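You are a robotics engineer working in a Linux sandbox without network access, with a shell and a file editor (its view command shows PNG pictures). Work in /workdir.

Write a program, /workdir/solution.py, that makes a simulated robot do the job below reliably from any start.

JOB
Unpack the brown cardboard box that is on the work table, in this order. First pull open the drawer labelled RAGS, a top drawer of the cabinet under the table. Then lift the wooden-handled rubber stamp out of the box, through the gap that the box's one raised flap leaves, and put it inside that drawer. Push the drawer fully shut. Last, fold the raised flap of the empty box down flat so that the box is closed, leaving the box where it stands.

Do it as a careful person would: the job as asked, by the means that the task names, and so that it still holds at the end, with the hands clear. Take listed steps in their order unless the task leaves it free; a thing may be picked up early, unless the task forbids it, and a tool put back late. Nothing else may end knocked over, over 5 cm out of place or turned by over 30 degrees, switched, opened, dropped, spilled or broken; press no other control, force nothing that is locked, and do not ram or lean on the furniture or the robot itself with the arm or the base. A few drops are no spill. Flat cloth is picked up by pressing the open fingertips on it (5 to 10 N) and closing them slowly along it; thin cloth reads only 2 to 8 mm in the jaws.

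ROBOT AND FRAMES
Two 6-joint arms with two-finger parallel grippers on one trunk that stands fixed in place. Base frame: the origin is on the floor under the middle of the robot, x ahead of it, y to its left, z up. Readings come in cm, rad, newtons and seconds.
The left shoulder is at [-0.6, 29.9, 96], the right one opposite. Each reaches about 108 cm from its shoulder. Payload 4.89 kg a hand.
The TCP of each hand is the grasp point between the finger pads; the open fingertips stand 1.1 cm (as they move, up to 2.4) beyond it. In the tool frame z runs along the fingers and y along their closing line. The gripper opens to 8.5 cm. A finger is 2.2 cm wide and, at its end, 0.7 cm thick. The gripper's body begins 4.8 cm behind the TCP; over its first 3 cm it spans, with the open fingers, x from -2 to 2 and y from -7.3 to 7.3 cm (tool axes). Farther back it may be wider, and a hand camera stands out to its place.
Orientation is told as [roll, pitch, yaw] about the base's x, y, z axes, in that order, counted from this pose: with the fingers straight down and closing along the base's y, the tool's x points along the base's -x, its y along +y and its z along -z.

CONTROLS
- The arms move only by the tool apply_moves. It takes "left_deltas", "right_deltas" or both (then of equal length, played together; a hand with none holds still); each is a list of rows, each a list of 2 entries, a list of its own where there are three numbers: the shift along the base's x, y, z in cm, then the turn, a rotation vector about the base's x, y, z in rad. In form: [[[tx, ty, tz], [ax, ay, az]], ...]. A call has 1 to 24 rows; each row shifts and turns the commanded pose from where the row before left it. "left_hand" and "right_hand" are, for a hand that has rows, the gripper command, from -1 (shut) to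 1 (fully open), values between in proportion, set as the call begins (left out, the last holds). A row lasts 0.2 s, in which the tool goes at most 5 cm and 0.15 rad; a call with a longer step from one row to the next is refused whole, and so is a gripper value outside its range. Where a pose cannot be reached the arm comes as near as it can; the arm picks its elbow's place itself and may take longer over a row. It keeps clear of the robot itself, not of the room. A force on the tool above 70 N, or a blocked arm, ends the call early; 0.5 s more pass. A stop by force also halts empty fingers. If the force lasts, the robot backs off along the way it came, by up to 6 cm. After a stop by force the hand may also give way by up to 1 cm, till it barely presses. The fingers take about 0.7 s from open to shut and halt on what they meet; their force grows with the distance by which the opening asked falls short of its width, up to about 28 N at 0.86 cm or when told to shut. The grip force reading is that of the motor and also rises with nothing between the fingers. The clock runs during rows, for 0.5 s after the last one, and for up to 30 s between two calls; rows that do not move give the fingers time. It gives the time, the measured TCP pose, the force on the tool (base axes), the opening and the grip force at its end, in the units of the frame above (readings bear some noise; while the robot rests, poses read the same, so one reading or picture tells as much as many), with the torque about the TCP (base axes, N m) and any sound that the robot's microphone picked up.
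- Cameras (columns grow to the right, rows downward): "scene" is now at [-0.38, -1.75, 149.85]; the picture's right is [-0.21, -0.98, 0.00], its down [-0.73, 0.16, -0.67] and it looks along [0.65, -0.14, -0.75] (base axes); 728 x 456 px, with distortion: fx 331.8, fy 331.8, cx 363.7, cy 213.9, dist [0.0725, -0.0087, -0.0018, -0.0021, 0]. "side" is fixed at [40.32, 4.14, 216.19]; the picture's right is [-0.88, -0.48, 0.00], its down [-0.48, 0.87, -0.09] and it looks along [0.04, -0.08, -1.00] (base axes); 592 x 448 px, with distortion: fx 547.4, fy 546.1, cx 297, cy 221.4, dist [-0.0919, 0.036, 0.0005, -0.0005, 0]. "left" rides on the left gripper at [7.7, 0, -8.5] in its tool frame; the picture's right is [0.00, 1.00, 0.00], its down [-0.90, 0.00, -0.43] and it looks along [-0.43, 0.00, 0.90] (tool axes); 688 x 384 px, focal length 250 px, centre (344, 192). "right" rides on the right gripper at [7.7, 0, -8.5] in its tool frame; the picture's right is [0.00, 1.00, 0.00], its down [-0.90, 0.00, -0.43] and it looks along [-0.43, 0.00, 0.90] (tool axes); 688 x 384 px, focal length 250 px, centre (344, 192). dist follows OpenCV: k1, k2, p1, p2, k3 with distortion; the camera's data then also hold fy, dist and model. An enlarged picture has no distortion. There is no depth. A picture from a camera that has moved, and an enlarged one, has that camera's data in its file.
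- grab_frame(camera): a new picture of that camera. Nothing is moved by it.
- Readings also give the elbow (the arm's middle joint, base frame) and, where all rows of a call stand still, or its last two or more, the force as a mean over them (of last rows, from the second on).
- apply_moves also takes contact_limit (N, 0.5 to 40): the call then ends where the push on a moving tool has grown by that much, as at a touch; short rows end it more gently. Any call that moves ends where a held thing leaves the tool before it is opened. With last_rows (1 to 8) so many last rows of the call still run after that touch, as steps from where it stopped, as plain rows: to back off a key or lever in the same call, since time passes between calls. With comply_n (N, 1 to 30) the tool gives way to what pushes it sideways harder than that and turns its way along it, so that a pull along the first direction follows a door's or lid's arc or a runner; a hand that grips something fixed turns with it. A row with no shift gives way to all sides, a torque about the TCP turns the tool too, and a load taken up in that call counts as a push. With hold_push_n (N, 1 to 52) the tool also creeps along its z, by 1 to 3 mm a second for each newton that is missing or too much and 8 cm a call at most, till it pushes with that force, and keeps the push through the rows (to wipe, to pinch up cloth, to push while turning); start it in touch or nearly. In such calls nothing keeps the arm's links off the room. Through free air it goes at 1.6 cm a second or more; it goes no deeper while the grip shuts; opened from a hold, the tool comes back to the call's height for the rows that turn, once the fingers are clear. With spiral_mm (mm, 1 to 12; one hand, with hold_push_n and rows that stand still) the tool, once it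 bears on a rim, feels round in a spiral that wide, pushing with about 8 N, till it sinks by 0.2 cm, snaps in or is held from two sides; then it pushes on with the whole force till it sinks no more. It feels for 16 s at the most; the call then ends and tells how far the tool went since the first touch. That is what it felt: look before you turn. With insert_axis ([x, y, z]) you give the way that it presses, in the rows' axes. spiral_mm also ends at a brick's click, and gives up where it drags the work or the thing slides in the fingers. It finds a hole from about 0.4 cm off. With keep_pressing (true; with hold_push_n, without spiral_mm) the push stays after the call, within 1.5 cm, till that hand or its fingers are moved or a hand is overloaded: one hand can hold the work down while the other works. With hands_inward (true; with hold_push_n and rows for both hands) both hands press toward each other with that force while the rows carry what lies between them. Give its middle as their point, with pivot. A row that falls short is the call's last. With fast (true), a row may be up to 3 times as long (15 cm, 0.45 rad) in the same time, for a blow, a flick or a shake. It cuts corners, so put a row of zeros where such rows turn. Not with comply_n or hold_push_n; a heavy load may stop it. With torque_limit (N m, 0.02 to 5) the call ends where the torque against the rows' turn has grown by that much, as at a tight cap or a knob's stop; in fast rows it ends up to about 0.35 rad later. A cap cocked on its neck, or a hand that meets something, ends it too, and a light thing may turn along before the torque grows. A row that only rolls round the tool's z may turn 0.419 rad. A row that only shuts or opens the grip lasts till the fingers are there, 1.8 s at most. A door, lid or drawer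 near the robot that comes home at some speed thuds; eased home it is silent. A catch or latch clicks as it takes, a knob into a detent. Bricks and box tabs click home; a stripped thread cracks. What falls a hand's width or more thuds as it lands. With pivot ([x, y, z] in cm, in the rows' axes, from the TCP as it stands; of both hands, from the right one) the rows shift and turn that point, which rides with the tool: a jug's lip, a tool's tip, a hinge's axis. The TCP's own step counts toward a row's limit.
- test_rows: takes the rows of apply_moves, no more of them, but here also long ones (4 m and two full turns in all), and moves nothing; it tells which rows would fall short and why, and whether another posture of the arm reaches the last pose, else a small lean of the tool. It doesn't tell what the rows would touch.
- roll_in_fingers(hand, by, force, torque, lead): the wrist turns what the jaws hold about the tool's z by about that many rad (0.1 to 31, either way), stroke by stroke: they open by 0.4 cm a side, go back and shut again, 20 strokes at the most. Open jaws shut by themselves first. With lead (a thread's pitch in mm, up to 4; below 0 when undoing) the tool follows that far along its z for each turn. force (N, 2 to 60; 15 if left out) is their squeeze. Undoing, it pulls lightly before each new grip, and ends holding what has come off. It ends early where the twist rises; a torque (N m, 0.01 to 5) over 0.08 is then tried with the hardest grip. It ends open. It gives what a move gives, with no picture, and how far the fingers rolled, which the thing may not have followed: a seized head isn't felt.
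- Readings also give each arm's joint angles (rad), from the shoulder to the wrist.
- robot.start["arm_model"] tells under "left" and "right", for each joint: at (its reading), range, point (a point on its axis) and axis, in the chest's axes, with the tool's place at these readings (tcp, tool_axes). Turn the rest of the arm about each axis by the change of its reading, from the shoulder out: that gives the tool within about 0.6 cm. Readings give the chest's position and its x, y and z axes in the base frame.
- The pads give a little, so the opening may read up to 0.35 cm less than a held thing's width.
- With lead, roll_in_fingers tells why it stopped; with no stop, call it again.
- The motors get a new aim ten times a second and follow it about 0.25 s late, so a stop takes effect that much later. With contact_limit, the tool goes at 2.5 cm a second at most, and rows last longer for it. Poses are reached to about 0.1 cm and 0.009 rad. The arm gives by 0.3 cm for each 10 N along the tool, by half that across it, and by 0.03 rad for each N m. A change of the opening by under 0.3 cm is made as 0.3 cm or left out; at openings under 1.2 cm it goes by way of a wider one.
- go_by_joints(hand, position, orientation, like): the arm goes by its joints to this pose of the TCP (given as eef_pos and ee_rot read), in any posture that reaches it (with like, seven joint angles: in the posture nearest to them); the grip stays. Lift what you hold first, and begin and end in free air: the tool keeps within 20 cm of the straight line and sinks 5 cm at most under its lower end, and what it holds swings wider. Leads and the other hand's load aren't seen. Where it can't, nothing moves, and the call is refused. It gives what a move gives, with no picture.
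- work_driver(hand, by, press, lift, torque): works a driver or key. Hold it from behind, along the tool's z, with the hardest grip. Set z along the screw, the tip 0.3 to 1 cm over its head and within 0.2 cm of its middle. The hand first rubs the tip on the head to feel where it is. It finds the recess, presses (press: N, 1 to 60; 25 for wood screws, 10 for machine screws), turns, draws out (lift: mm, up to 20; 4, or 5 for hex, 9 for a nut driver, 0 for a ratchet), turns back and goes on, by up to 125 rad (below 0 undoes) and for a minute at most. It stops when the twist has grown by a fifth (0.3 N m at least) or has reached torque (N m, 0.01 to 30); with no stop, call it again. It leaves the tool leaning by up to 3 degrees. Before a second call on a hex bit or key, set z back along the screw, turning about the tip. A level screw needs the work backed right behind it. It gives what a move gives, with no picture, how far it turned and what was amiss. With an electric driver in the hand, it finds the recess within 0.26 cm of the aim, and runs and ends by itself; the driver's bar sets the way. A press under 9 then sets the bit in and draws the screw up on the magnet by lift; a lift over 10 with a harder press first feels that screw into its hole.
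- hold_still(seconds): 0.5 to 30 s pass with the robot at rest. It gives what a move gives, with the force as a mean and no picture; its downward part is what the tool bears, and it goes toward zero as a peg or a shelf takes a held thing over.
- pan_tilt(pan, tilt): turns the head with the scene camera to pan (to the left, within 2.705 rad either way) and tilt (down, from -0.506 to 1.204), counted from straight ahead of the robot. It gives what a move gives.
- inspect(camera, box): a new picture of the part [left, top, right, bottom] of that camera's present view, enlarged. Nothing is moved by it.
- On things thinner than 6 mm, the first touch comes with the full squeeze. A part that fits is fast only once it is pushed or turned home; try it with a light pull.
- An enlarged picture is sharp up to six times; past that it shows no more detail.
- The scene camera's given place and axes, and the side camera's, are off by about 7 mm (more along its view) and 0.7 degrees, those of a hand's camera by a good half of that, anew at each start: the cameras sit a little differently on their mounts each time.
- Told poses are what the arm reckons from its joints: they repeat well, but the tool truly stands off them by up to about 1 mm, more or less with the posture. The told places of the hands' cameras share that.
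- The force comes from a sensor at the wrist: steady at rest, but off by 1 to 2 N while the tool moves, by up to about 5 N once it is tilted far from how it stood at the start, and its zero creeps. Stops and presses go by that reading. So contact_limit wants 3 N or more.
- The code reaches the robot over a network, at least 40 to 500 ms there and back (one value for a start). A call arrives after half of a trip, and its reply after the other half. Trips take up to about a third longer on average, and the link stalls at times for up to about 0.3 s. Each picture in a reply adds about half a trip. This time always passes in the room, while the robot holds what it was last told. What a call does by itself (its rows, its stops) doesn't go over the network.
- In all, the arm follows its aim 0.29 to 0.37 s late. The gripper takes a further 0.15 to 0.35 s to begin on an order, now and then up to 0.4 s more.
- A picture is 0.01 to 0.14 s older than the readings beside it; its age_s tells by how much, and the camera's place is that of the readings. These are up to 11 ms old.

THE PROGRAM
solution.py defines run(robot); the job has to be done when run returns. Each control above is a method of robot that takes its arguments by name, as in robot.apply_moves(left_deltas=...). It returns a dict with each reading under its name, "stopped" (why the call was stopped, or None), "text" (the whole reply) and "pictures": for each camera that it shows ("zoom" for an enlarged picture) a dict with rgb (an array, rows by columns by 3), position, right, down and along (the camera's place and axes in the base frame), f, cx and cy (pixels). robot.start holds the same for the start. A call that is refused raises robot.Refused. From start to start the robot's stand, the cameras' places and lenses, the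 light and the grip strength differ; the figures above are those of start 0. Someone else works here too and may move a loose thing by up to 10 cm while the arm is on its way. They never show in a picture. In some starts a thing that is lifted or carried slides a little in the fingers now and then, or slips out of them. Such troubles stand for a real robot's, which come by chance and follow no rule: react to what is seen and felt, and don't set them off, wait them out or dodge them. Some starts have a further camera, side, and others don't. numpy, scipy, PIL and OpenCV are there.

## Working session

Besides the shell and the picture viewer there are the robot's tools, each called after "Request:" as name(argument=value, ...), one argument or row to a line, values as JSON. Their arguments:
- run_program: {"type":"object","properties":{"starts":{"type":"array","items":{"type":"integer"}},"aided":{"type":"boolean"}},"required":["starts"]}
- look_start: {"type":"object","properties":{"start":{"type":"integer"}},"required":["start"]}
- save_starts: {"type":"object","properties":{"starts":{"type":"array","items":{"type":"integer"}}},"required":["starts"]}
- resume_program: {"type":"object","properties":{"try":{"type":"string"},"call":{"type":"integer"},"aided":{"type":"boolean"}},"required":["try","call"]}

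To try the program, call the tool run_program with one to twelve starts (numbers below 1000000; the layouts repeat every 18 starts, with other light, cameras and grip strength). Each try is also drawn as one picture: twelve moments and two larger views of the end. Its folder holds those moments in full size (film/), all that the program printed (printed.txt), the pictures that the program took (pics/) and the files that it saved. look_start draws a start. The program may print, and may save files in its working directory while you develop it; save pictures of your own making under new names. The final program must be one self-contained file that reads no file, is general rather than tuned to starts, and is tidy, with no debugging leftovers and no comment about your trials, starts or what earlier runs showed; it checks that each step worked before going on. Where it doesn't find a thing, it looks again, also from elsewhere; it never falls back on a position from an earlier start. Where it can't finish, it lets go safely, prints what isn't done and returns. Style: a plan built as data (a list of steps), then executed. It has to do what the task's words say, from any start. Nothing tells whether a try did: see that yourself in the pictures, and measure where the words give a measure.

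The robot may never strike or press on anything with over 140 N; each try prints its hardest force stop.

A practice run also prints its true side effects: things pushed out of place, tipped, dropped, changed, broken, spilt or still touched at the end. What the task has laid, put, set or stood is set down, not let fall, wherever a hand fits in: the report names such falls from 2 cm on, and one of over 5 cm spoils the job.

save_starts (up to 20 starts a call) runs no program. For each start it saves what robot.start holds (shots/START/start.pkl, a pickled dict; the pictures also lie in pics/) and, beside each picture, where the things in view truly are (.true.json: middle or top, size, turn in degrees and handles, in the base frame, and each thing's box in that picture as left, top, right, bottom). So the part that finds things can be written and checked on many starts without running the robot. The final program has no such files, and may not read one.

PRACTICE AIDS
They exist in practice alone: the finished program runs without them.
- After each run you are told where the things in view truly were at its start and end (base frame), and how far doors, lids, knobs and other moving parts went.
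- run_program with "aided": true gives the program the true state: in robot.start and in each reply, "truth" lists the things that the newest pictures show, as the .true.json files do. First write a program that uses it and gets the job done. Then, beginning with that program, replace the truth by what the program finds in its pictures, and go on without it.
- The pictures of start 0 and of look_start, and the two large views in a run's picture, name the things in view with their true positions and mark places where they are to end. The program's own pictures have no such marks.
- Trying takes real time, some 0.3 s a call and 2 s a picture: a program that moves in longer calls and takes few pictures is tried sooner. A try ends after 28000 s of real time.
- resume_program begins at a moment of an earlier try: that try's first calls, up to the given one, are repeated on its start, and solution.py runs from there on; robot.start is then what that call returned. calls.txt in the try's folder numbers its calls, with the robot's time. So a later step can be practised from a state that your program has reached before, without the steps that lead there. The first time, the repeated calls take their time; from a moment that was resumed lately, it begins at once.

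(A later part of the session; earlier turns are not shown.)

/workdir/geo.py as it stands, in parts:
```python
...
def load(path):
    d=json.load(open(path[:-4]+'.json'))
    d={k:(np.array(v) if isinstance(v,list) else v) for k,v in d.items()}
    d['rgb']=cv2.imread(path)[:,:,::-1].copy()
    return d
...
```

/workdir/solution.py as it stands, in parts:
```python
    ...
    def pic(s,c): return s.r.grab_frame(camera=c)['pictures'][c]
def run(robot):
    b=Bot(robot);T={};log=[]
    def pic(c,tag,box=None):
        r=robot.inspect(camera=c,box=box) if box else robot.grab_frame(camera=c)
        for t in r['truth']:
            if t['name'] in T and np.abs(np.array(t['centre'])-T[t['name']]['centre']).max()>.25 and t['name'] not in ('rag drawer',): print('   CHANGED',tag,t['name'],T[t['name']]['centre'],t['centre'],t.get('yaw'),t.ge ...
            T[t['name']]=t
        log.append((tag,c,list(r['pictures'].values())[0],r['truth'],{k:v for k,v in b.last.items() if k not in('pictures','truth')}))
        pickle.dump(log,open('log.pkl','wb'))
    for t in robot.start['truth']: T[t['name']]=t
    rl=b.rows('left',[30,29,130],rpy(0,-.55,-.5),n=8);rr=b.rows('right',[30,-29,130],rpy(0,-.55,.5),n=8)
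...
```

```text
KeyError: 'centre'

start 7: the program crashed; ended at 30 s after 21 calls; force stops 0; side effects: none; picture: runs/005_start7/film.png
truly, at the start (base frame, cm): rag drawer middle [74.4, 5.5, 80.0], slid to 0.0 (shut 0.0, open 40.0); rubber stamp middle [74.0, 4.0, 98.5], turned 0.0 degrees; cardboard box front flap middle [66.1, 4.0, 112.2], turned to 6.0 degrees (shut -90.0, open 60.0)
truly, at the end (base frame, cm): rag drawer middle [52.6, 5.5, 80.0], slid to 21.83 (shut 0.0, open 40.0); rubber stamp middle [74.0, 4.0, 98.5], turned 0.0 degrees; rag drawer top [62.2, 5.5, 75.7], turned 0.0 degrees; cardboard box front flap middle [66.1, 4.0, 112.2], turned to 6.0 degrees (shut -90.0, open 60.0); nail brush middle [48.2, -7.0, 77.4], turned 0.0 degrees; shop rag middle [55.1, 12.0, 75.8], its own corners [[49.7, -0.4, 75.8], [49.9, -0.3, 76.0], [48.9, 23.6, 76.0], [48.7, 23.6, 75.8]], 52% lying open
truly, parts that move: rag drawer slides from 0 (shut) to 400 (open) mm: 0 at the start, 0 to 218.3 on the way, 218.3 at the end; cardboard box front flap turns from -90 (shut) to 60 (open) degrees: 6 at the start, 6 to 6 on the way, 6 at the end; cardboard box left flap turns from -90 (shut) to 60 (open) degrees: -90 at the start, -90 to -90 on the way, -90 at the end; cardboard box right flap turns from -90 (shut) to 60 (open) degrees: -90 at the start, -90 to -90 on the way, -90 at the end; card drawer slides from 0 (shut) to 400 (open) mm: 0 at the start, 0 to 0 on the way, 0 at the end; cardboard box back flap turns from -90 (shut) to 60 (open) degrees: -90 at the start, -90 to -90 on the way, -90 at the end
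.0 left want [ 38.8    5.5  100.82] at [38.77, 5.52, 100.93] [0.73, 0.003, -1.569] F [-1.1, -0.2, -0.3] M [0.01, -0.17, 0.01] open 4.28 0.0 q [0.805, -0.024, 0.0, 2.279, 2.808, 2.075, -0.911] STOP None []
t=10.9 left want [39.5   5.5  89.16] at [39.5, 5.54, 89.16] [0.736, 0.003, -1.576] F [-1.2, -0.8, 0.3] M [0.06, -0.12, 0.07] open 4.28 0.0 q [0.789, 0.286, 0.0, 2.391, 3.246, 2.066, -0.935] STOP None []
t=13.1 left want [52.19  5.5  85.96] at [52.16, 5.49, 85.91] [0.728, -0.002, -1.569] F [-1.2, -0.3, 0.0] M [0.0, -0.15, 0.02] open 4.28 0.0 q [0.595, 0.497, 0.0, 2.196, 3.328, 1.953, -1.1] STOP None []
t=16.5 left want [56.12  5.5  82.12] at [56.09, 5.45, 82.2] [0.738, -0.002, -1.569] F [-1.2, -1.1, -0.2] M [0.09, -0.17, 0.11] open 4.28 0.0 q [0.552, 0.634, 0.0, 2.119, 3.412, 1.932, -1.14] STOP None []
t=19.4 left want None at [55.93, 5.47, 82.05] [0.733, 0.002, -1.572] F [-5.8, -1.0, 0.1] M [0.12, 0.18, -0.04] open 1.37 38.8 q [0.552, 0.634, 0.0, 2.121, 3.407, 1.929, -1.143] STOP None []
t=23.2 left want [33.93  6.47 82.05] at [34.13, 5.44, 82.03] [0.74, 0.003, -1.559] F [2.2, -6.7, -0.6] M [0.27, -0.14, -0.19] open 1.37 38.5 q [0.906, 0.487, 0.0, 2.459, 3.451, 2.138, -0.805] STOP None []
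t=25.8 left want None at [34.11, 5.44, 82.04] [0.738, 0.007, -1.562] F [-0.7, -0.7, -0.4] M [0.08, -0.13, 0.05] open 4.24 0.0 q [0.906, 0.487, 0.0, 2.459, 3.451, 2.136, -0.808] STOP None []
t=27.1 left want [31.45  5.44 85.  ] at [31.31, 5.65, 85.05] [0.738, 0.002, -1.55] F [-0.9, -1.0, -0.1] M [0.1, -0.16, 0.08] open 4.24 0.0 q [0.969, 0.353, 0.0, 2.485, 3.3, 2.169, -0.728] STOP None []
t=29.6 left want [ 33.13   5.44 107.03] at [33.12, 5.39, 107.11] [0.0, -0.003, -1.564] F [-0.2, 0.3, -0.1] M [-0.06, -0.01, -0.02] open 8.51 0.1 q [0.634, -0.12, 0.0, 1.869, 1.751, 1.569, -0.93] STOP None []
Traceback (most recent call last):
  File "solution.py", line 66, in run
    pic('scene','drawer');pic(o,'drawer')
    ~~~^^^^^^^^^^^^^^^^^^
  File "solution.py", line 37, in pic
    if t['name'] in T and np.abs(np.array(t['centre'])-T[t['name']]['centre']).max()>.25 and t['name'] not in ('rag drawer',): print('   CHANGED',tag,t['name'],T[t['name']]['centre'],t['centre'],t.get('yaw'),t.get('tilt'))
                                          ~^^^^^^^^^^
KeyError: 'centre'

start 8: the program crashed; ended at 32 s after 21 calls; force stops 0; side effects: none; picture: runs/005_start8/film.png
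truly, at the start (base frame, cm): rag drawer middle [69.4, -4.5, 80.0], slid to 0.0 (shut 0.0, open 40.0); rubber stamp middle [69.0, -6.0, 98.5], turned 0.0 degrees; cardboard box front flap middle [61.1, -6.0, 112.2], turned to 6.0 degrees (shut -90.0, open 60.0); cardboard box right flap middle [75.0, -17.6, 105.2], turned to -90.0 degrees (shut -90.0, open 60.0); cardboard box left flap middle [75.0, 5.6, 105.2], turned to -90.0 degrees (shut -90.0, open 60.0)
truly, at the end (base frame, cm): rag drawer middle [47.5, -4.5, 80.0], slid to 21.87 (shut 0.0, open 40.0); rubber stamp middle [69.0, -6.0, 98.5], turned 0.0 degrees; rag drawer top [57.1, -4.5, 75.7], turned 0.0 degrees; cardboard box front flap middle [61.1, -6.0, 112.2], turned to 6.0 degrees (shut -90.0, open 60.0); nail brush middle [43.1, -17.0, 77.4], turned 0.0 degrees; shop rag middle [50.0, 2.0, 75.8], its own corners [[44.6, -10.4, 75.8], [44.8, -10.3, 76.0], [43.9, 13.6, 76.0], [43.6, 13.6, 75.8]], 52% lying open
truly, parts that move: rag drawer slides from 0 (shut) to 400 (open) mm: 0 at the start, 0 to 218.7 on the way, 218.7 at the end; cardboard box front flap turns from -90 (shut) to 60 (open) degrees: 6 at the start, 6 to 6 on the way, 6 at the end; cardboard box right flap turns from -90 (shut) to 60 (open) degrees: -90 at the start, -90 to -90 on the way, -90 at the end; cardboard box left flap turns from -90 (shut) to 60 (open) degrees: -90 at the start, -90 to -90 on the way, -90 at the end; card drawer slides from 0 (shut) to 400 (open) mm: 0 at the start, 0 to 0 on the way, 0 at the end; cardboard box back flap turns from -90 (shut) to 60 (open) degrees: -90 at the start, -90 to -90 on the way, -90 at the end
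 right want [ 33.8   -4.5  100.82] at [33.87, -4.45, 100.84] [-0.729, 0.002, 1.56] F [0.7, -1.5, -0.7] M [0.2, 0.0, 0.11] open 4.28 0.1 q [0.923, -0.058, 0.0, 2.297, 2.726, 2.138, -0.782] STOP None []
t=12.0 right want [34.5  -4.5  89.16] at [34.57, -4.61, 89.15] [-0.731, -0.001, 1.569] F [1.0, -1.5, 0.0] M [0.2, 0.1, 0.11] open 4.28 0.0 q [0.904, 0.248, 0.0, 2.419, 3.173, 2.122, -0.812] STOP None []
t=14.3 right want [47.19 -4.5  85.96] at [47.15, -4.51, 85.95] [-0.738, -0.002, 1.569] F [0.6, -1.5, 0.5] M [0.19, 0.09, 0.11] open 4.28 0.1 q [0.682, 0.464, 0.0, 2.264, 3.342, 2.009, -1.028] STOP None []
t=18.0 right want [51.12 -4.5  82.12] at [51.1, -4.53, 82.04] [-0.729, 0.0, 1.578] F [0.7, -1.1, 0.4] M [0.14, 0.1, 0.06] open 4.28 0.0 q [0.625, 0.599, 0.0, 2.197, 3.426, 1.967, -1.084] STOP None []
t=20.8 right want None at [50.94, -4.5, 81.93] [-0.728, -0.003, 1.573] F [-2.1, -1.6, -0.1] M [0.22, 0.28, -0.02] open 1.37 27.5 q [0.627, 0.6, 0.0, 2.199, 3.426, 1.969, -1.075] STOP None []
t=24.8 right want [28.94 -3.5  81.93] at [29.09, -4.51, 81.92] [-0.731, -0.014, 1.581] F [3.7, -5.2, -0.1] M [0.2, 0.25, -0.08] open 1.37 28.5 q [1.023, 0.461, 0.0, 2.492, 3.405, 2.168, -0.695] STOP None []
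t=28.0 right want None at [29.06, -4.52, 81.92] [-0.731, -0.016, 1.581] F [1.7, -1.4, -0.2] M [0.19, 0.15, 0.09] open 4.25 0.0 q [1.023, 0.461, 0.0, 2.494, 3.41, 2.166, -0.693] STOP None []
t=29.3 right want [26.41 -4.51 84.89] at [26.34, -4.48, 85.03] [-0.733, -0.017, 1.59] F [1.1, -1.4, -0.7] M [0.19, 0.05, 0.1] open 4.25 0.1 q [1.089, 0.325, 0.0, 2.508, 3.252, 2.19, -0.63] STOP None []
t=31.9 right want [ 28.09  -4.51 106.92] at [28.05, -4.43, 106.95] [0.0, -0.002, 1.574] F [-0.1, -0.2, -0.3] M [0.05, 0.0, -0.01] open 8.53 0.1 q [0.728, -0.169, 0.0, 1.913, 1.744, 1.569, -0.846] STOP None []
Traceback (most recent call last):
  File "solution.py", line 66, in run
    pic('scene','drawer');pic(o,'drawer')
    ~~~^^^^^^^^^^^^^^^^^^
  File "solution.py", line 37, in pic
    if t['name'] in T and np.abs(np.array(t['centre'])-T[t['name']]['centre']).max()>.25 and t['name'] not in ('rag drawer',): print('   CHANGED',tag,t['name'],T[t['name']]['centre'],t['centre'],t.get('yaw'),t.get('tilt'))
                                          ~^^^^^^^^^^
KeyError: 'centre'

start 9: the program crashed; ended at 26 s after 21 calls; force stops 0; side effects: none; picture: runs/005_start9/film.png
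truly, at the start (base frame, cm): rag drawer middle [64.4, -4.5, 80.0], slid to 0.0 (shut 0.0, open 40.0); rubber stamp middle [64.0, -6.0, 98.5], turned 0.0 degrees; cardboard box front flap middle [56.1, -6.0, 112.2], turned to 6.0 degrees (shut -90.0, open 60.0); cardboard box left flap middle [70.0, 5.6, 105.2], turned to -90.0 degrees (shut -90.0, open 60.0); cardboard box right flap middle [70.0, -17.6, 105.2], turned to -90.0 degrees (shut -90.0, open 60.0)
truly, at the end (base frame, cm): rag drawer middle [42.6, -4.5, 80.0], slid to 21.82 (shut 0.0, open 40.0); rubber stamp middle [64.0, -6.0, 98.5], turned 0.0 degrees; rag drawer top [52.2, -4.5, 75.7], turned 0.0 degrees; cardboard box front flap middle [56.1, -6.0, 112.2], turned to 6.0 degrees (shut -90.0, open 60.0); nail brush middle [38.2, -17.0, 77.4], turned 0.0 degrees; shop rag middle [45.1, 2.0, 75.8], its own corners [[39.7, -10.4, 75.8], [39.9, -10.3, 76.0], [38.9, 13.6, 76.0], [38.7, 13.6, 75.8]], 52% lying open
truly, parts that move: rag drawer slides from 0 (shut) to 400 (open) mm: 0 at the start, 0 to 218.2 on the way, 218.2 at the end; cardboard box front flap turns from -90 (shut) to 60 (open) degrees: 6 at the start, 6 to 6 on the way, 6 at the end; cardboard box left flap turns from -90 (shut) to 60 (open) degrees: -90 at the start, -90 to -90 on the way, -90 at the end; cardboard box right flap turns from -90 (shut) to 60 (open) degrees: -90 at the start, -90 to -90 on the way, -90 at the end; card drawer slides from 0 (shut) to 400 (open) mm: 0 at the start, 0 to 0 on the way, 0 at the end; cardboard box back flap turns from -90 (shut) to 60 (open) degrees: -90 at the start, -90 to -90 on the way, -90 at the end
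nt [ 28.8   -4.5  100.82] at [28.81, -4.55, 100.86] [-0.729, 0.003, 1.569] F [2.2, 0.8, 0.6] M [-0.12, 0.23, -0.11] open 4.31 0.1 q [1.035, -0.115, 0.0, 2.327, 2.635, 2.183, -0.67] STOP None []
t=9.2 right want [29.5  -4.5  89.16] at [29.52, -4.51, 89.22] [-0.729, 0.002, 1.569] F [2.3, 1.0, 0.7] M [-0.14, 0.25, -0.15] open 4.31 0.0 q [1.019, 0.199, 0.0, 2.454, 3.087, 2.176, -0.688] STOP None []
t=11.0 right want [42.19 -4.5  85.96] at [42.15, -4.51, 85.94] [-0.737, 0.002, 1.569] F [2.3, 1.2, 0.5] M [-0.19, 0.24, -0.19] open 4.31 0.0 q [0.763, 0.421, 0.0, 2.339, 3.337, 2.056, -0.953] STOP None []
t=14.0 right want [46.12 -4.5  82.12] at [46.06, -4.5, 82.06] [-0.736, -0.004, 1.573] F [1.7, 0.8, 0.8] M [-0.12, 0.18, -0.14] open 4.31 0.1 q [0.696, 0.567, 0.0, 2.283, 3.461, 2.014, -1.016] STOP None []
t=16.8 right want None at [45.92, -4.5, 81.92] [-0.733, -0.003, 1.571] F [-1.8, 0.8, 0.5] M [-0.07, 0.33, -0.23] open 1.36 21.9 q [0.698, 0.569, 0.0, 2.285, 3.461, 2.012, -1.011] STOP None []
t=20.5 right want [23.92 -3.5  81.92] at [24.09, -4.51, 81.93] [-0.733, -0.016, 1.586] F [5.4, -2.3, 0.4] M [-0.11, 0.32, -0.56] open 1.36 21.7 q [1.15, 0.426, 0.0, 2.519, 3.321, 2.217, -0.559] STOP None []
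t=22.9 right want None at [24.08, -4.51, 81.93] [-0.733, -0.017, 1.586] F [2.1, 1.0, 0.7] M [-0.12, 0.23, -0.17] open 4.25 0.1 q [1.15, 0.426, 0.0, 2.52, 3.325, 2.215, -0.557] STOP None []
t=24.0 right want [21.41 -4.51 84.9 ] at [21.27, -4.41, 84.99] [-0.735, -0.018, 1.595] F [2.8, 0.8, 0.3] M [-0.12, 0.27, -0.15] open 4.25 0.0 q [1.225, 0.288, 0.0, 2.519, 3.138, 2.239, -0.48] STOP None []
t=26.3 right want [ 23.09  -4.51 106.93] at [23.01, -4.55, 106.95] [0.005, 0.0, 1.576] F [0.6, -0.3, -0.3] M [0.04, 0.08, -0.01] open 8.53 0.1 q [0.812, -0.232, 0.0, 1.96, 1.726, 1.567, -0.764] STOP None []
Traceback (most recent call last):
  File "solution.py", line 66, in run
    pic('scene','drawer');pic(o,'drawer')
    ~~~^^^^^^^^^^^^^^^^^^
  File "solution.py", line 37, in pic
    if t['name'] in T and np.abs(np.array(t['centre'])-T[t['name']]['centre']).max()>.25 and t['name'] not in ('rag drawer',): print('   CHANGED',tag,t['name'],T[t['name']]['centre'],t['centre'],t.get('yaw'),t.get('tilt'))
                                          ~^^^^^^^^^^
KeyError: 'centre'

start 10: the program crashed; ended at 31 s after 21 calls; force stops 0; side effects: none; picture: runs/005_start10/film.png
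truly, at the start (base frame, cm): rag drawer middle [74.4, -4.5, 80.0], slid to 0.0 (shut 0.0, open 40.0); rubber stamp middle [74.0, -6.0, 98.5], turned 0.0 degrees; cardboard box front flap middle [66.1, -6.0, 112.2], turned to 6.0 degrees (shut -90.0, open 60.0)
truly, at the end (base frame, cm): rag drawer middle [52.5, -4.5, 80.0], slid to 21.86 (shut 0.0, open 40.0); rubber stamp middle [74.0, -6.0, 98.5], turned 0.0 degrees; rag drawer top [62.1, -4.5, 75.7], turned 0.0 degrees; cardboard box front flap middle [66.1, -6.0, 112.2], turned to 6.0 degrees (shut -90.0, open 60.0); nail brush middle [48.1, -17.0, 77.4], turned 0.0 degrees; shop rag middle [55.0, 2.0, 75.8], its own corners [[49.6, -10.4, 75.8], [49.8, -10.3, 76.0], [48.9, 13.6, 76.0], [48.6, 13.6, 75.8]], 52% lying open
truly, parts that move: rag drawer slides from 0 (shut) to 400 (open) mm: 0 at the start, 0 to 218.6 on the way, 218.6 at the end; cardboard box front flap turns from -90 (shut) to 60 (open) degrees: 6 at the start, 6 to 6 on the way, 6 at the end; cardboard box left flap turns from -90 (shut) to 60 (open) degrees: -90 at the start, -90 to -90 on the way, -90 at the end; cardboard box right flap turns from -90 (shut) to 60 (open) degrees: -90 at the start, -90 to -90 on the way, -90 at the end; card drawer slides from 0 (shut) to 400 (open) mm: 0 at the start, 0 to 0 on the way, 0 at the end; cardboard box back flap turns from -90 (shut) to 60 (open) degrees: -90 at the start, -90 to -90 on the way, -90 at the end
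 38.8   -4.5  100.82] at [38.81, -4.46, 100.87] [-0.732, 0.002, 1.569] F [-0.5, 1.4, 2.2] M [-0.09, 0.16, -0.21] open 4.29 0.0 q [0.822, -0.002, 0.0, 2.257, 2.803, 2.084, -0.894] STOP None []
t=11.9 right want [39.5  -4.5  89.16] at [39.53, -4.54, 89.2] [-0.735, 0.0, 1.567] F [-0.7, 1.5, 3.0] M [-0.12, 0.2, -0.22] open 4.29 0.1 q [0.808, 0.297, 0.0, 2.363, 3.217, 2.079, -0.906] STOP None []
t=14.2 right want [52.19 -4.5  85.96] at [52.18, -4.5, 85.9] [-0.731, 0.002, 1.574] F [-1.0, 1.4, 2.9] M [-0.12, 0.16, -0.21] open 4.29 0.1 q [0.613, 0.508, 0.0, 2.173, 3.314, 1.965, -1.093] STOP None []
t=17.6 right want [56.12 -4.5  82.12] at [56.12, -4.47, 82.12] [-0.731, 0.002, 1.574] F [-1.1, 1.2, 2.7] M [-0.09, 0.14, -0.2] open 4.29 0.1 q [0.567, 0.639, 0.0, 2.096, 3.382, 1.937, -1.133] STOP None []
t=20.5 right want None at [55.9, -4.45, 81.91] [-0.728, -0.005, 1.573] F [-3.4, 1.6, 2.9] M [-0.13, 0.27, -0.52] open 1.36 37.9 q [0.567, 0.641, 0.0, 2.103, 3.389, 1.932, -1.124] STOP None []
t=24.4 right want [33.9  -3.45 81.91] at [34.06, -4.45, 81.95] [-0.731, -0.014, 1.583] F [2.9, -1.5, 2.3] M [-0.18, 0.26, -0.77] open 1.36 37.5 q [0.909, 0.494, 0.0, 2.449, 3.463, 2.112, -0.817] STOP None []
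t=26.9 right want None at [34.02, -4.45, 81.95] [-0.731, -0.016, 1.583] F [-0.4, 1.3, 2.3] M [-0.1, 0.17, -0.22] open 4.21 0.1 q [0.909, 0.494, 0.0, 2.45, 3.464, 2.11, -0.815] STOP None []
t=28.2 right want [31.38 -4.45 84.92] at [31.24, -4.39, 85.05] [-0.731, -0.007, 1.592] F [-0.6, 1.1, 2.3] M [-0.08, 0.17, -0.19] open 4.25 0.0 q [0.972, 0.361, 0.0, 2.471, 3.32, 2.142, -0.763] STOP None []
t=30.8 right want [ 33.06  -4.45 106.95] at [33.04, -4.52, 106.98] [0.0, -0.002, 1.566] F [-0.3, 0.3, -0.4] M [-0.03, -0.03, -0.01] open 8.5 0.0 q [0.651, -0.103, 0.0, 1.855, 1.754, 1.569, -0.915] STOP None []
Traceback (most recent call last):
  File "solution.py", line 66, in run
    pic('scene','drawer');pic(o,'drawer')
    ~~~^^^^^^^^^^^^^^^^^^
  File "solution.py", line 37, in pic
    if t['name'] in T and np.abs(np.array(t['centre'])-T[t['name']]['centre']).max()>.25 and t['name'] not in ('rag drawer',): print('   CHANGED',tag,t['name'],T[t['name']]['centre'],t['centre'],t.get('yaw'),t.get('tilt'))
                                          ~^^^^^^^^^^
KeyError: 'centre'

start 11: the program crashed; ended at 26 s after 21 calls; force stops 0; side effects: none; picture: runs/005_start11/film.png
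truly, at the start (base frame, cm): rag drawer middle [74.4, 5.5, 80.0], slid to 0.0 (shut 0.0, open 40.0); rubber stamp middle [74.0, 4.0, 98.5], turned 0.0 degrees; cardboard box front flap middle [66.1, 4.0, 112.2], turned to 6.0 degrees (shut -90.0, open 60.0)
truly, at the end (base frame, cm): rag drawer middle [52.5, 5.5, 80.0], slid to 21.89 (shut 0.0, open 40.0); rubber stamp middle [74.0, 4.0, 98.5], turned 0.0 degrees; rag drawer top [62.1, 5.5, 75.7], turned 0.0 degrees; cardboard box front flap middle [66.1, 4.0, 112.2], turned to 6.0 degrees (shut -90.0, open 60.0); nail brush middle [48.1, -7.0, 77.4], turned 0.0 degrees; shop rag middle [55.0, 12.0, 75.8], its own corners [[49.6, -0.4, 75.8], [49.8, -0.3, 76.0], [48.9, 23.6, 76.0], [48.6, 23.6, 75.8]], 52% lying open
truly, parts that move: rag drawer slides from 0 (shut) to 400 (open) mm: 0 at the start, 0 to 218.9 on the way, 218.9 at the end; cardboard box front flap turns from -90 (shut) to 60 (open) degrees: 6 at the start, 6 to 6 on the way, 6 at the end; cardboard box left flap turns from -90 (shut) to 60 (open) degrees: -90 at the start, -90 to -90 on the way, -90 at the end; cardboard box right flap turns from -90 (shut) to 60 (open) degrees: -90 at the start, -90 to -90 on the way, -90 at the end; card drawer slides from 0 (shut) to 400 (open) mm: 0 at the start, 0 to 0 on the way, 0 at the end; cardboard box back flap turns from -90 (shut) to 60 (open) degrees: -90 at the start, -90 to -90 on the way, -90 at the end

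t=7.8 left want [ 38.8    5.5  100.82] at [38.74, 5.53, 100.85] [0.73, -0.003, -1.571] F [-2.0, -1.8, 0.4] M [0.2, -0.16, 0.14] open 4.32 0.1 q [0.801, -0.024, 0.0, 2.283, 2.815, 2.068, -0.913] STOP None []
t=9.3 left want [39.5   5.5  89.16] at [39.51, 5.54, 89.1] [0.733, -0.003, -1.569] F [-2.2, -1.7, 0.6] M [0.18, -0.17, 0.13] open 4.32 0.0 q [0.789, 0.288, 0.0, 2.389, 3.243, 2.065, -0.925] STOP None []
t=11.1 left want [52.19  5.5  85.96] at [52.21, 5.51, 86.0] [0.728, -0.002, -1.576] F [-2.5, -2.1, 0.3] M [0.21, -0.22, 0.15] open 4.32 0.0 q [0.592, 0.494, 0.0, 2.197, 3.33, 1.948, -1.108] STOP None []
t=14.1 left want [56.12  5.5  82.12] at [56.13, 5.52, 82.1] [0.738, 0.0, -1.567] F [-2.3, -1.6, 0.5] M [0.16, -0.19, 0.12] open 4.32 0.0 q [0.552, 0.635, 0.0, 2.119, 3.412, 1.932, -1.14] STOP None []
t=16.8 left want None at [55.97, 5.53, 81.92] [0.735, 0.002, -1.571] F [-5.4, -2.1, 0.1] M [0.3, -0.13, 0.05] open 1.36 21.9 q [0.552, 0.637, 0.0, 2.121, 3.412, 1.932, -1.143] STOP None []
t=20.4 left want [33.97  6.53 81.92] at [34.03, 5.52, 81.94] [0.736, 0.014, -1.543] F [1.1, -8.5, 0.2] M [0.47, -0.15, -0.2] open 1.4 21.4 q [0.915, 0.483, 0.0, 2.452, 3.417, 2.154, -0.782] STOP None []
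t=22.9 left want None at [34.03, 5.51, 81.96] [0.738, 0.014, -1.543] F [-1.7, -1.6, 0.2] M [0.19, -0.16, 0.11] open 4.23 0.0 q [0.915, 0.483, 0.0, 2.452, 3.417, 2.154, -0.782] STOP None []
t=24.0 left want [31.35  5.52 84.91] at [31.32, 5.7, 84.93] [0.739, 0.016, -1.534] F [-1.9, -2.2, -0.2] M [0.24, -0.2, 0.16] open 4.23 0.0 q [0.974, 0.353, 0.0, 2.477, 3.269, 2.185, -0.709] STOP None []
t=26.3 left want [ 33.03   5.52 106.94] at [32.93, 5.51, 107.03] [0.001, -0.007, -1.569] F [-0.3, -0.2, -0.2] M [0.01, -0.05, 0.0] open 8.49 0.0 q [0.632, -0.127, 0.0, 1.876, 1.754, 1.567, -0.937] STOP None []
Traceback (most recent call last):
  File "solution.py", line 66, in run
    pic('scene','drawer');pic(o,'drawer')
    ~~~^^^^^^^^^^^^^^^^^^
  File "solution.py", line 37, in pic
    if t['name'] in T and np.abs(np.array(t['centre'])-T[t['name']]['centre']).max()>.25 and t['name'] not in ('rag drawer',): print('   CHANGED',tag,t['name'],T[t['name']]['centre'],t['centre'],t.get('yaw'),t.get('tilt'))
                                          ~^^^^^^^^^^
KeyError: 'centre'

start 12: the program crashed; ended at 26 s after 21 calls; force stops 0; side effects: none; picture: runs/005_start12/film.png
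truly, at the start (base frame, cm): rag drawer middle [69.4, -4.5, 80.0], slid to 0.0 (shut 0.0, open 40.0); rubber stamp middle [69.0, -6.0, 98.5], turned 0.0 degrees; cardboard box front flap middle [61.1, -6.0, 112.2], turned to 6.0 degrees (shut -90.0, open 60.0); cardboard box right flap middle [75.0, -17.6, 105.2], turned to -90.0 degrees (shut -90.0, open 60.0)
truly, at the end (base frame, cm): rag drawer middle [47.6, -4.5, 80.0], slid to 21.82 (shut 0.0, open 40.0); rubber stamp middle [69.0, -6.0, 98.5], turned 0.0 degrees; rag drawer top [57.2, -4.5, 75.7], turned 0.0 degrees; cardboard box front flap middle [61.1, -6.0, 112.2], turned to 6.0 degrees (shut -90.0, open 60.0); nail brush middle [43.2, -17.0, 77.4], turned 0.0 degrees; shop rag middle [50.1, 2.0, 75.8], its own corners [[44.7, -10.4, 75.8], [44.9, -10.3, 76.0], [43.9, 13.6, 76.0], [43.7, 13.6, 75.8]], 52% lying open
truly, parts that move: rag drawer slides from 0 (shut) to 400 (open) mm: 0 at the start, 0 to 218.2 on the way, 218.2 at the end; cardboard box front flap turns from -90 (shut) to 60 (open) degrees: 6 at the start, 6 to 6 on the way, 6 at the end; cardboard box right flap turns from -90 (shut) to 60 (open) degrees: -90 at the start, -90 to -90 on the way, -90 at the end; cardboard box left flap turns from -90 (shut) to 60 (open) degrees: -90 at the start, -90 to -90 on the way, -90 at the end; card drawer slides from 0 (shut) to 400 (open) mm: 0 at the start, 0 to 0 on the way, 0 at the end; cardboard box back flap turns from -90 (shut) to 60 (open) degrees: -90 at the start, -90 to -90 on the way, -90 at the end

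t=7.4 right want [ 33.8   -4.5  100.82] at [33.77, -4.45, 100.79] [-0.733, 0.004, 1.564] F [3.0, -0.9, -0.7] M [0.11, 0.32, 0.09] open 4.2 0.1 q [0.927, -0.058, 0.0, 2.299, 2.731, 2.142, -0.784] STOP None []
t=9.1 right want [34.5  -4.5  89.16] at [34.48, -4.48, 89.15] [-0.735, 0.0, 1.573] F [2.7, -0.5, 0.0] M [0.04, 0.35, 0.06] open 4.2 0.0 q [0.909, 0.251, 0.0, 2.419, 3.178, 2.128, -0.813] STOP None []
t=10.9 right want [47.19 -4.5  85.96] at [47.2, -4.43, 85.91] [-0.733, 0.0, 1.573] F [2.4, -0.5, -0.5] M [0.05, 0.26, 0.04] open 4.2 0.2 q [0.681, 0.464, 0.0, 2.26, 3.335, 2.005, -1.03] STOP None []
t=13.8 right want [51.12 -4.5  82.12] at [51.1, -4.48, 82.17] [-0.733, 0.0, 1.574] F [2.3, -0.5, -0.2] M [0.04, 0.28, 0.04] open 4.2 0.1 q [0.627, 0.599, 0.0, 2.196, 3.424, 1.974, -1.08] STOP None []
t=16.6 right want None at [50.89, -4.56, 81.98] [-0.731, -0.007, 1.571] F [-0.1, 0.1, -0.4] M [-0.06, 0.37, -0.17] open 1.36 24.5 q [0.627, 0.6, 0.0, 2.201, 3.431, 1.969, -1.073] STOP None []
t=20.2 right want [28.89 -3.56 81.98] at [29.08, -4.56, 82.0] [-0.735, -0.018, 1.583] F [5.8, -2.0, -0.7] M [0.0, 0.26, -0.27] open 1.36 24.0 q [1.023, 0.461, 0.0, 2.496, 3.416, 2.166, -0.698] STOP None []
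t=22.1 right want None at [28.95, -4.41, 82.06] [-0.735, -0.018, 1.592] F [3.0, -0.4, -0.6] M [0.05, 0.32, 0.05] open 4.24 0.1 q [1.025, 0.461, 0.0, 2.496, 3.421, 2.162, -0.705] STOP None []
t=23.3 right want [26.4  -4.56 84.97] at [26.41, -4.6, 84.99] [-0.735, -0.018, 1.594] F [2.6, -0.2, -1.2] M [0.04, 0.22, 0.01] open 4.24 0.0 q [1.086, 0.328, 0.0, 2.512, 3.266, 2.189, -0.639] STOP None []
t=25.6 right want [ 28.08  -4.56 107.  ] at [27.98, -4.53, 107.03] [0.0, 0.005, 1.567] F [-0.1, -0.3, 0.0] M [0.04, -0.02, 0.0] open 8.53 0.1 q [0.73, -0.171, 0.0, 1.911, 1.737, 1.574, -0.838] STOP None []
Traceback (most recent call last):
  File "solution.py", line 66, in run
    pic('scene','drawer');pic(o,'drawer')
    ~~~^^^^^^^^^^^^^^^^^^
  File "solution.py", line 37, in pic
    if t['name'] in T and np.abs(np.array(t['centre'])-T[t['name']]['centre']).max()>.25 and t['name'] not in ('rag drawer',): print('   CHANGED',tag,t['name'],T[t['name']]['centre'],t['centre'],t.get('yaw'),t.get('tilt'))
                                          ~^^^^^^^^^^
KeyError: 'centre'
```

```bash
cd /workdir; python3 - <<'E'
s=open('solution.py').read()
s=s.replace("if t['name'] in T and np","if t['name'] in T and 'centre' in t and np")
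s=s.replace("def run(robot):\n","def run(robot):\n    import sys; sys.stdout=open('log.txt','w',buffering=1)\n")
open('solution.py','w').write(s)
E
ls runs/005_start1
```

```text
calls.txt
film
film.png
log.pkl
pics
printed.txt
solution.py
```

Request:
run_program(
  starts=[1,3],
  aided=true,
)

```text
start 1: the program crashed; ended at 28 s after 22 calls; force stops 0; side effects: none; picture: runs/006_start1/film.png
truly, at the start (base frame, cm): rag drawer middle [64.4, -4.5, 80.0], slid to 0.0 (shut 0.0, open 40.0); rubber stamp middle [64.0, -6.0, 98.5], turned 0.0 degrees; cardboard box front flap middle [56.1, -6.0, 112.2], turned to 6.0 degrees (shut -90.0, open 60.0); cardboard box left flap middle [70.0, 5.6, 105.2], turned to -90.0 degrees (shut -90.0, open 60.0)
truly, at the end (base frame, cm): rag drawer middle [42.5, -4.5, 80.0], slid to 21.88 (shut 0.0, open 40.0); rubber stamp middle [64.0, -6.0, 98.5], turned 0.0 degrees; rag drawer top [52.1, -4.5, 75.7], turned 0.0 degrees; cardboard box front flap middle [56.1, -6.0, 112.2], turned to 6.0 degrees (shut -90.0, open 60.0); nail brush middle [38.1, -17.0, 77.4], turned 0.0 degrees; shop rag middle [45.0, 2.0, 75.8], its own corners [[39.6, -10.4, 75.8], [39.8, -10.3, 76.0], [38.9, 13.6, 76.0], [38.6, 13.6, 75.8]], 52% lying open
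truly, parts that move: rag drawer slides from 0 (shut) to 400 (open) mm: 0 at the start, 0 to 218.8 on the way, 218.8 at the end; cardboard box front flap turns from -90 (shut) to 60 (open) degrees: 6 at the start, 6 to 6 on the way, 6 at the end; cardboard box left flap turns from -90 (shut) to 60 (open) degrees: -90 at the start, -90 to -90 on the way, -90 at the end; cardboard box right flap turns from -90 (shut) to 60 (open) degrees: -90 at the start, -90 to -90 on the way, -90 at the end; card drawer slides from 0 (shut) to 400 (open) mm: 0 at the start, 0 to 0 on the way, 0 at the end; cardboard box back flap turns from -90 (shut) to 60 (open) degrees: -90 at the start, -90 to -90 on the way, -90 at the end
Traceback (most recent call last):
  File "solution.py", line 67, in run
    pic('scene','drawer');pic(o,'drawer')
                          ~~~^^^^^^^^^^^^
  File "solution.py", line 38, in pic
    if t['name'] in T and 'centre' in t and np.abs(np.array(t['centre'])-T[t['name']]['centre']).max()>.25 and t['name'] not in ('rag drawer',): print('   CHANGED',tag,t['name'],T[t['name']]['centre'],t['centre'],t.get('yaw'),t.get('tilt'))
                                                                         ~~~~~~~~~~~~^^^^^^^^^^
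KeyError: 'centre'

start 3: the program crashed; ended at 36 s after 22 calls; force stops 0; side effects: none; picture: runs/006_start3/film.png
truly, at the start (base frame, cm): rag drawer middle [74.4, 5.5, 80.0], slid to 0.0 (shut 0.0, open 40.0); rubber stamp middle [74.0, 4.0, 98.5], turned 0.0 degrees; cardboard box front flap middle [66.1, 4.0, 112.2], turned to 6.0 degrees (shut -90.0, open 60.0)
truly, at the end (base frame, cm): rag drawer middle [52.5, 5.5, 80.0], slid to 21.88 (shut 0.0, open 40.0); rubber stamp middle [74.0, 4.0, 98.5], turned 0.0 degrees; rag drawer top [62.1, 5.5, 75.7], turned 0.0 degrees; cardboard box front flap middle [66.1, 4.0, 112.2], turned to 6.0 degrees (shut -90.0, open 60.0); nail brush middle [48.1, -7.0, 77.4], turned 0.0 degrees; shop rag middle [55.0, 12.0, 75.8], its own corners [[49.6, -0.4, 75.8], [49.8, -0.3, 76.0], [48.9, 23.6, 76.0], [48.6, 23.6, 75.8]], 52% lying open
truly, parts that move: rag drawer slides from 0 (shut) to 400 (open) mm: 0 at the start, 0 to 218.8 on the way, 218.8 at the end; cardboard box front flap turns from -90 (shut) to 60 (open) degrees: 6 at the start, 6 to 6 on the way, 6 at the end; cardboard box left flap turns from -90 (shut) to 60 (open) degrees: -90 at the start, -90 to -90 on the way, -90 at the end; cardboard box right flap turns from -90 (shut) to 60 (open) degrees: -90 at the start, -90 to -90 on the way, -90 at the end; card drawer slides from 0 (shut) to 400 (open) mm: 0 at the start, 0 to 0 on the way, 0 at the end; cardboard box back flap turns from -90 (shut) to 60 (open) degrees: -90 at the start, -90 to -90 on the way, -90 at the end
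Traceback (most recent call last):
  File "solution.py", line 67, in run
    pic('scene','drawer');pic(o,'drawer')
                          ~~~^^^^^^^^^^^^
  File "solution.py", line 38, in pic
    if t['name'] in T and 'centre' in t and np.abs(np.array(t['centre'])-T[t['name']]['centre']).max()>.25 and t['name'] not in ('rag drawer',): print('   CHANGED',tag,t['name'],T[t['name']]['centre'],t['centre'],t.get('yaw'),t.get('tilt'))
                                                                         ~~~~~~~~~~~~^^^^^^^^^^
KeyError: 'centre'
```

```bash
cd /workdir; python3 - <<'E'
s=open('solution.py').read()
s=s.replace("'centre' in t and np","'centre' in t and 'centre' in T[t['name']] and np")
open('solution.py','w').write(s)
import pickle
L=pickle.load(open('runs/006_start1/log.pkl','rb'))
print([t for t in L[-1][3] if 'centre' not in t])
E
```

```text
[{'name': 'rag drawer', 'top': [52.1, -4.5, 75.7], 'size': [38.0, 38.0], 'yaw': 0.0}]
```

Request:
run_program(
  starts=[1,3],
  aided=true,
)

```text
start 1: the program ran to its end; ended at 112 s after 72 calls; force stops 0; side effects: none; picture: runs/007_start1/film.png
truly, at the start (base frame, cm): rag drawer middle [64.4, -4.5, 80.0], slid to 0.0 (shut 0.0, open 40.0); rubber stamp middle [64.0, -6.0, 98.5], turned 0.0 degrees; cardboard box front flap middle [56.1, -6.0, 112.2], turned to 6.0 degrees (shut -90.0, open 60.0); cardboard box left flap middle [70.0, 5.6, 105.2], turned to -90.0 degrees (shut -90.0, open 60.0)
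truly, at the end (base frame, cm): rag drawer middle [64.4, -4.5, 80.0], slid to 0.0 (shut 0.0, open 40.0); rubber stamp middle [60.1, -9.1, 79.6], turned 0.0 degrees; cardboard box front flap middle [63.4, -6.0, 105.7], turned to -90.0 degrees (shut -90.0, open 60.0)
truly, parts that move: rag drawer slides from 0 (shut) to 400 (open) mm: 0 at the start, 0 to 218.8 on the way, 0 at the end; cardboard box front flap turns from -90 (shut) to 60 (open) degrees: 6 at the start, -90 to 6 on the way, -90 at the end; cardboard box left flap turns from -90 (shut) to 60 (open) degrees: -90 at the start, -90 to -90 on the way, -90 at the end; cardboard box right flap turns from -90 (shut) to 60 (open) degrees: -90 at the start, -90 to -90 on the way, -90 at the end; card drawer slides from 0 (shut) to 400 (open) mm: 0 at the start, 0 to 0 on the way, 0 at the end; cardboard box back flap turns from -90 (shut) to 60 (open) degrees: -90 at the start, -90 to -90 on the way, -90 at the end

start 3: the program ran to its end; ended at 137 s after 72 calls; force stops 0; side effects: none; picture: runs/007_start3/film.png
truly, at the start (base frame, cm): rag drawer middle [74.4, 5.5, 80.0], slid to 0.0 (shut 0.0, open 40.0); rubber stamp middle [74.0, 4.0, 98.5], turned 0.0 degrees; cardboard box front flap middle [66.1, 4.0, 112.2], turned to 6.0 degrees (shut -90.0, open 60.0)
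truly, at the end (base frame, cm): rag drawer middle [74.4, 5.5, 80.0], slid to 0.0 (shut 0.0, open 40.0); rubber stamp middle [70.1, 0.9, 79.7], turned 3.0 degrees; cardboard box front flap middle [73.4, 4.0, 105.7], turned to -90.0 degrees (shut -90.0, open 60.0)
truly, parts that move: rag drawer slides from 0 (shut) to 400 (open) mm: 0 at the start, 0 to 219 on the way, 0 at the end; cardboard box front flap turns from -90 (shut) to 60 (open) degrees: 6 at the start, -90 to 6 on the way, -90 at the end; cardboard box left flap turns from -90 (shut) to 60 (open) degrees: -90 at the start, -90 to -90 on the way, -90 at the end; cardboard box right flap turns from -90 (shut) to 60 (open) degrees: -90 at the start, -90 to -90 on the way, -90 at the end; card drawer slides from 0 (shut) to 400 (open) mm: 0 at the start, 0 to 0 on the way, 0 at the end; cardboard box back flap turns from -90 (shut) to 60 (open) degrees: -90 at the start, -90 to -90 on the way, -90 at the end
```

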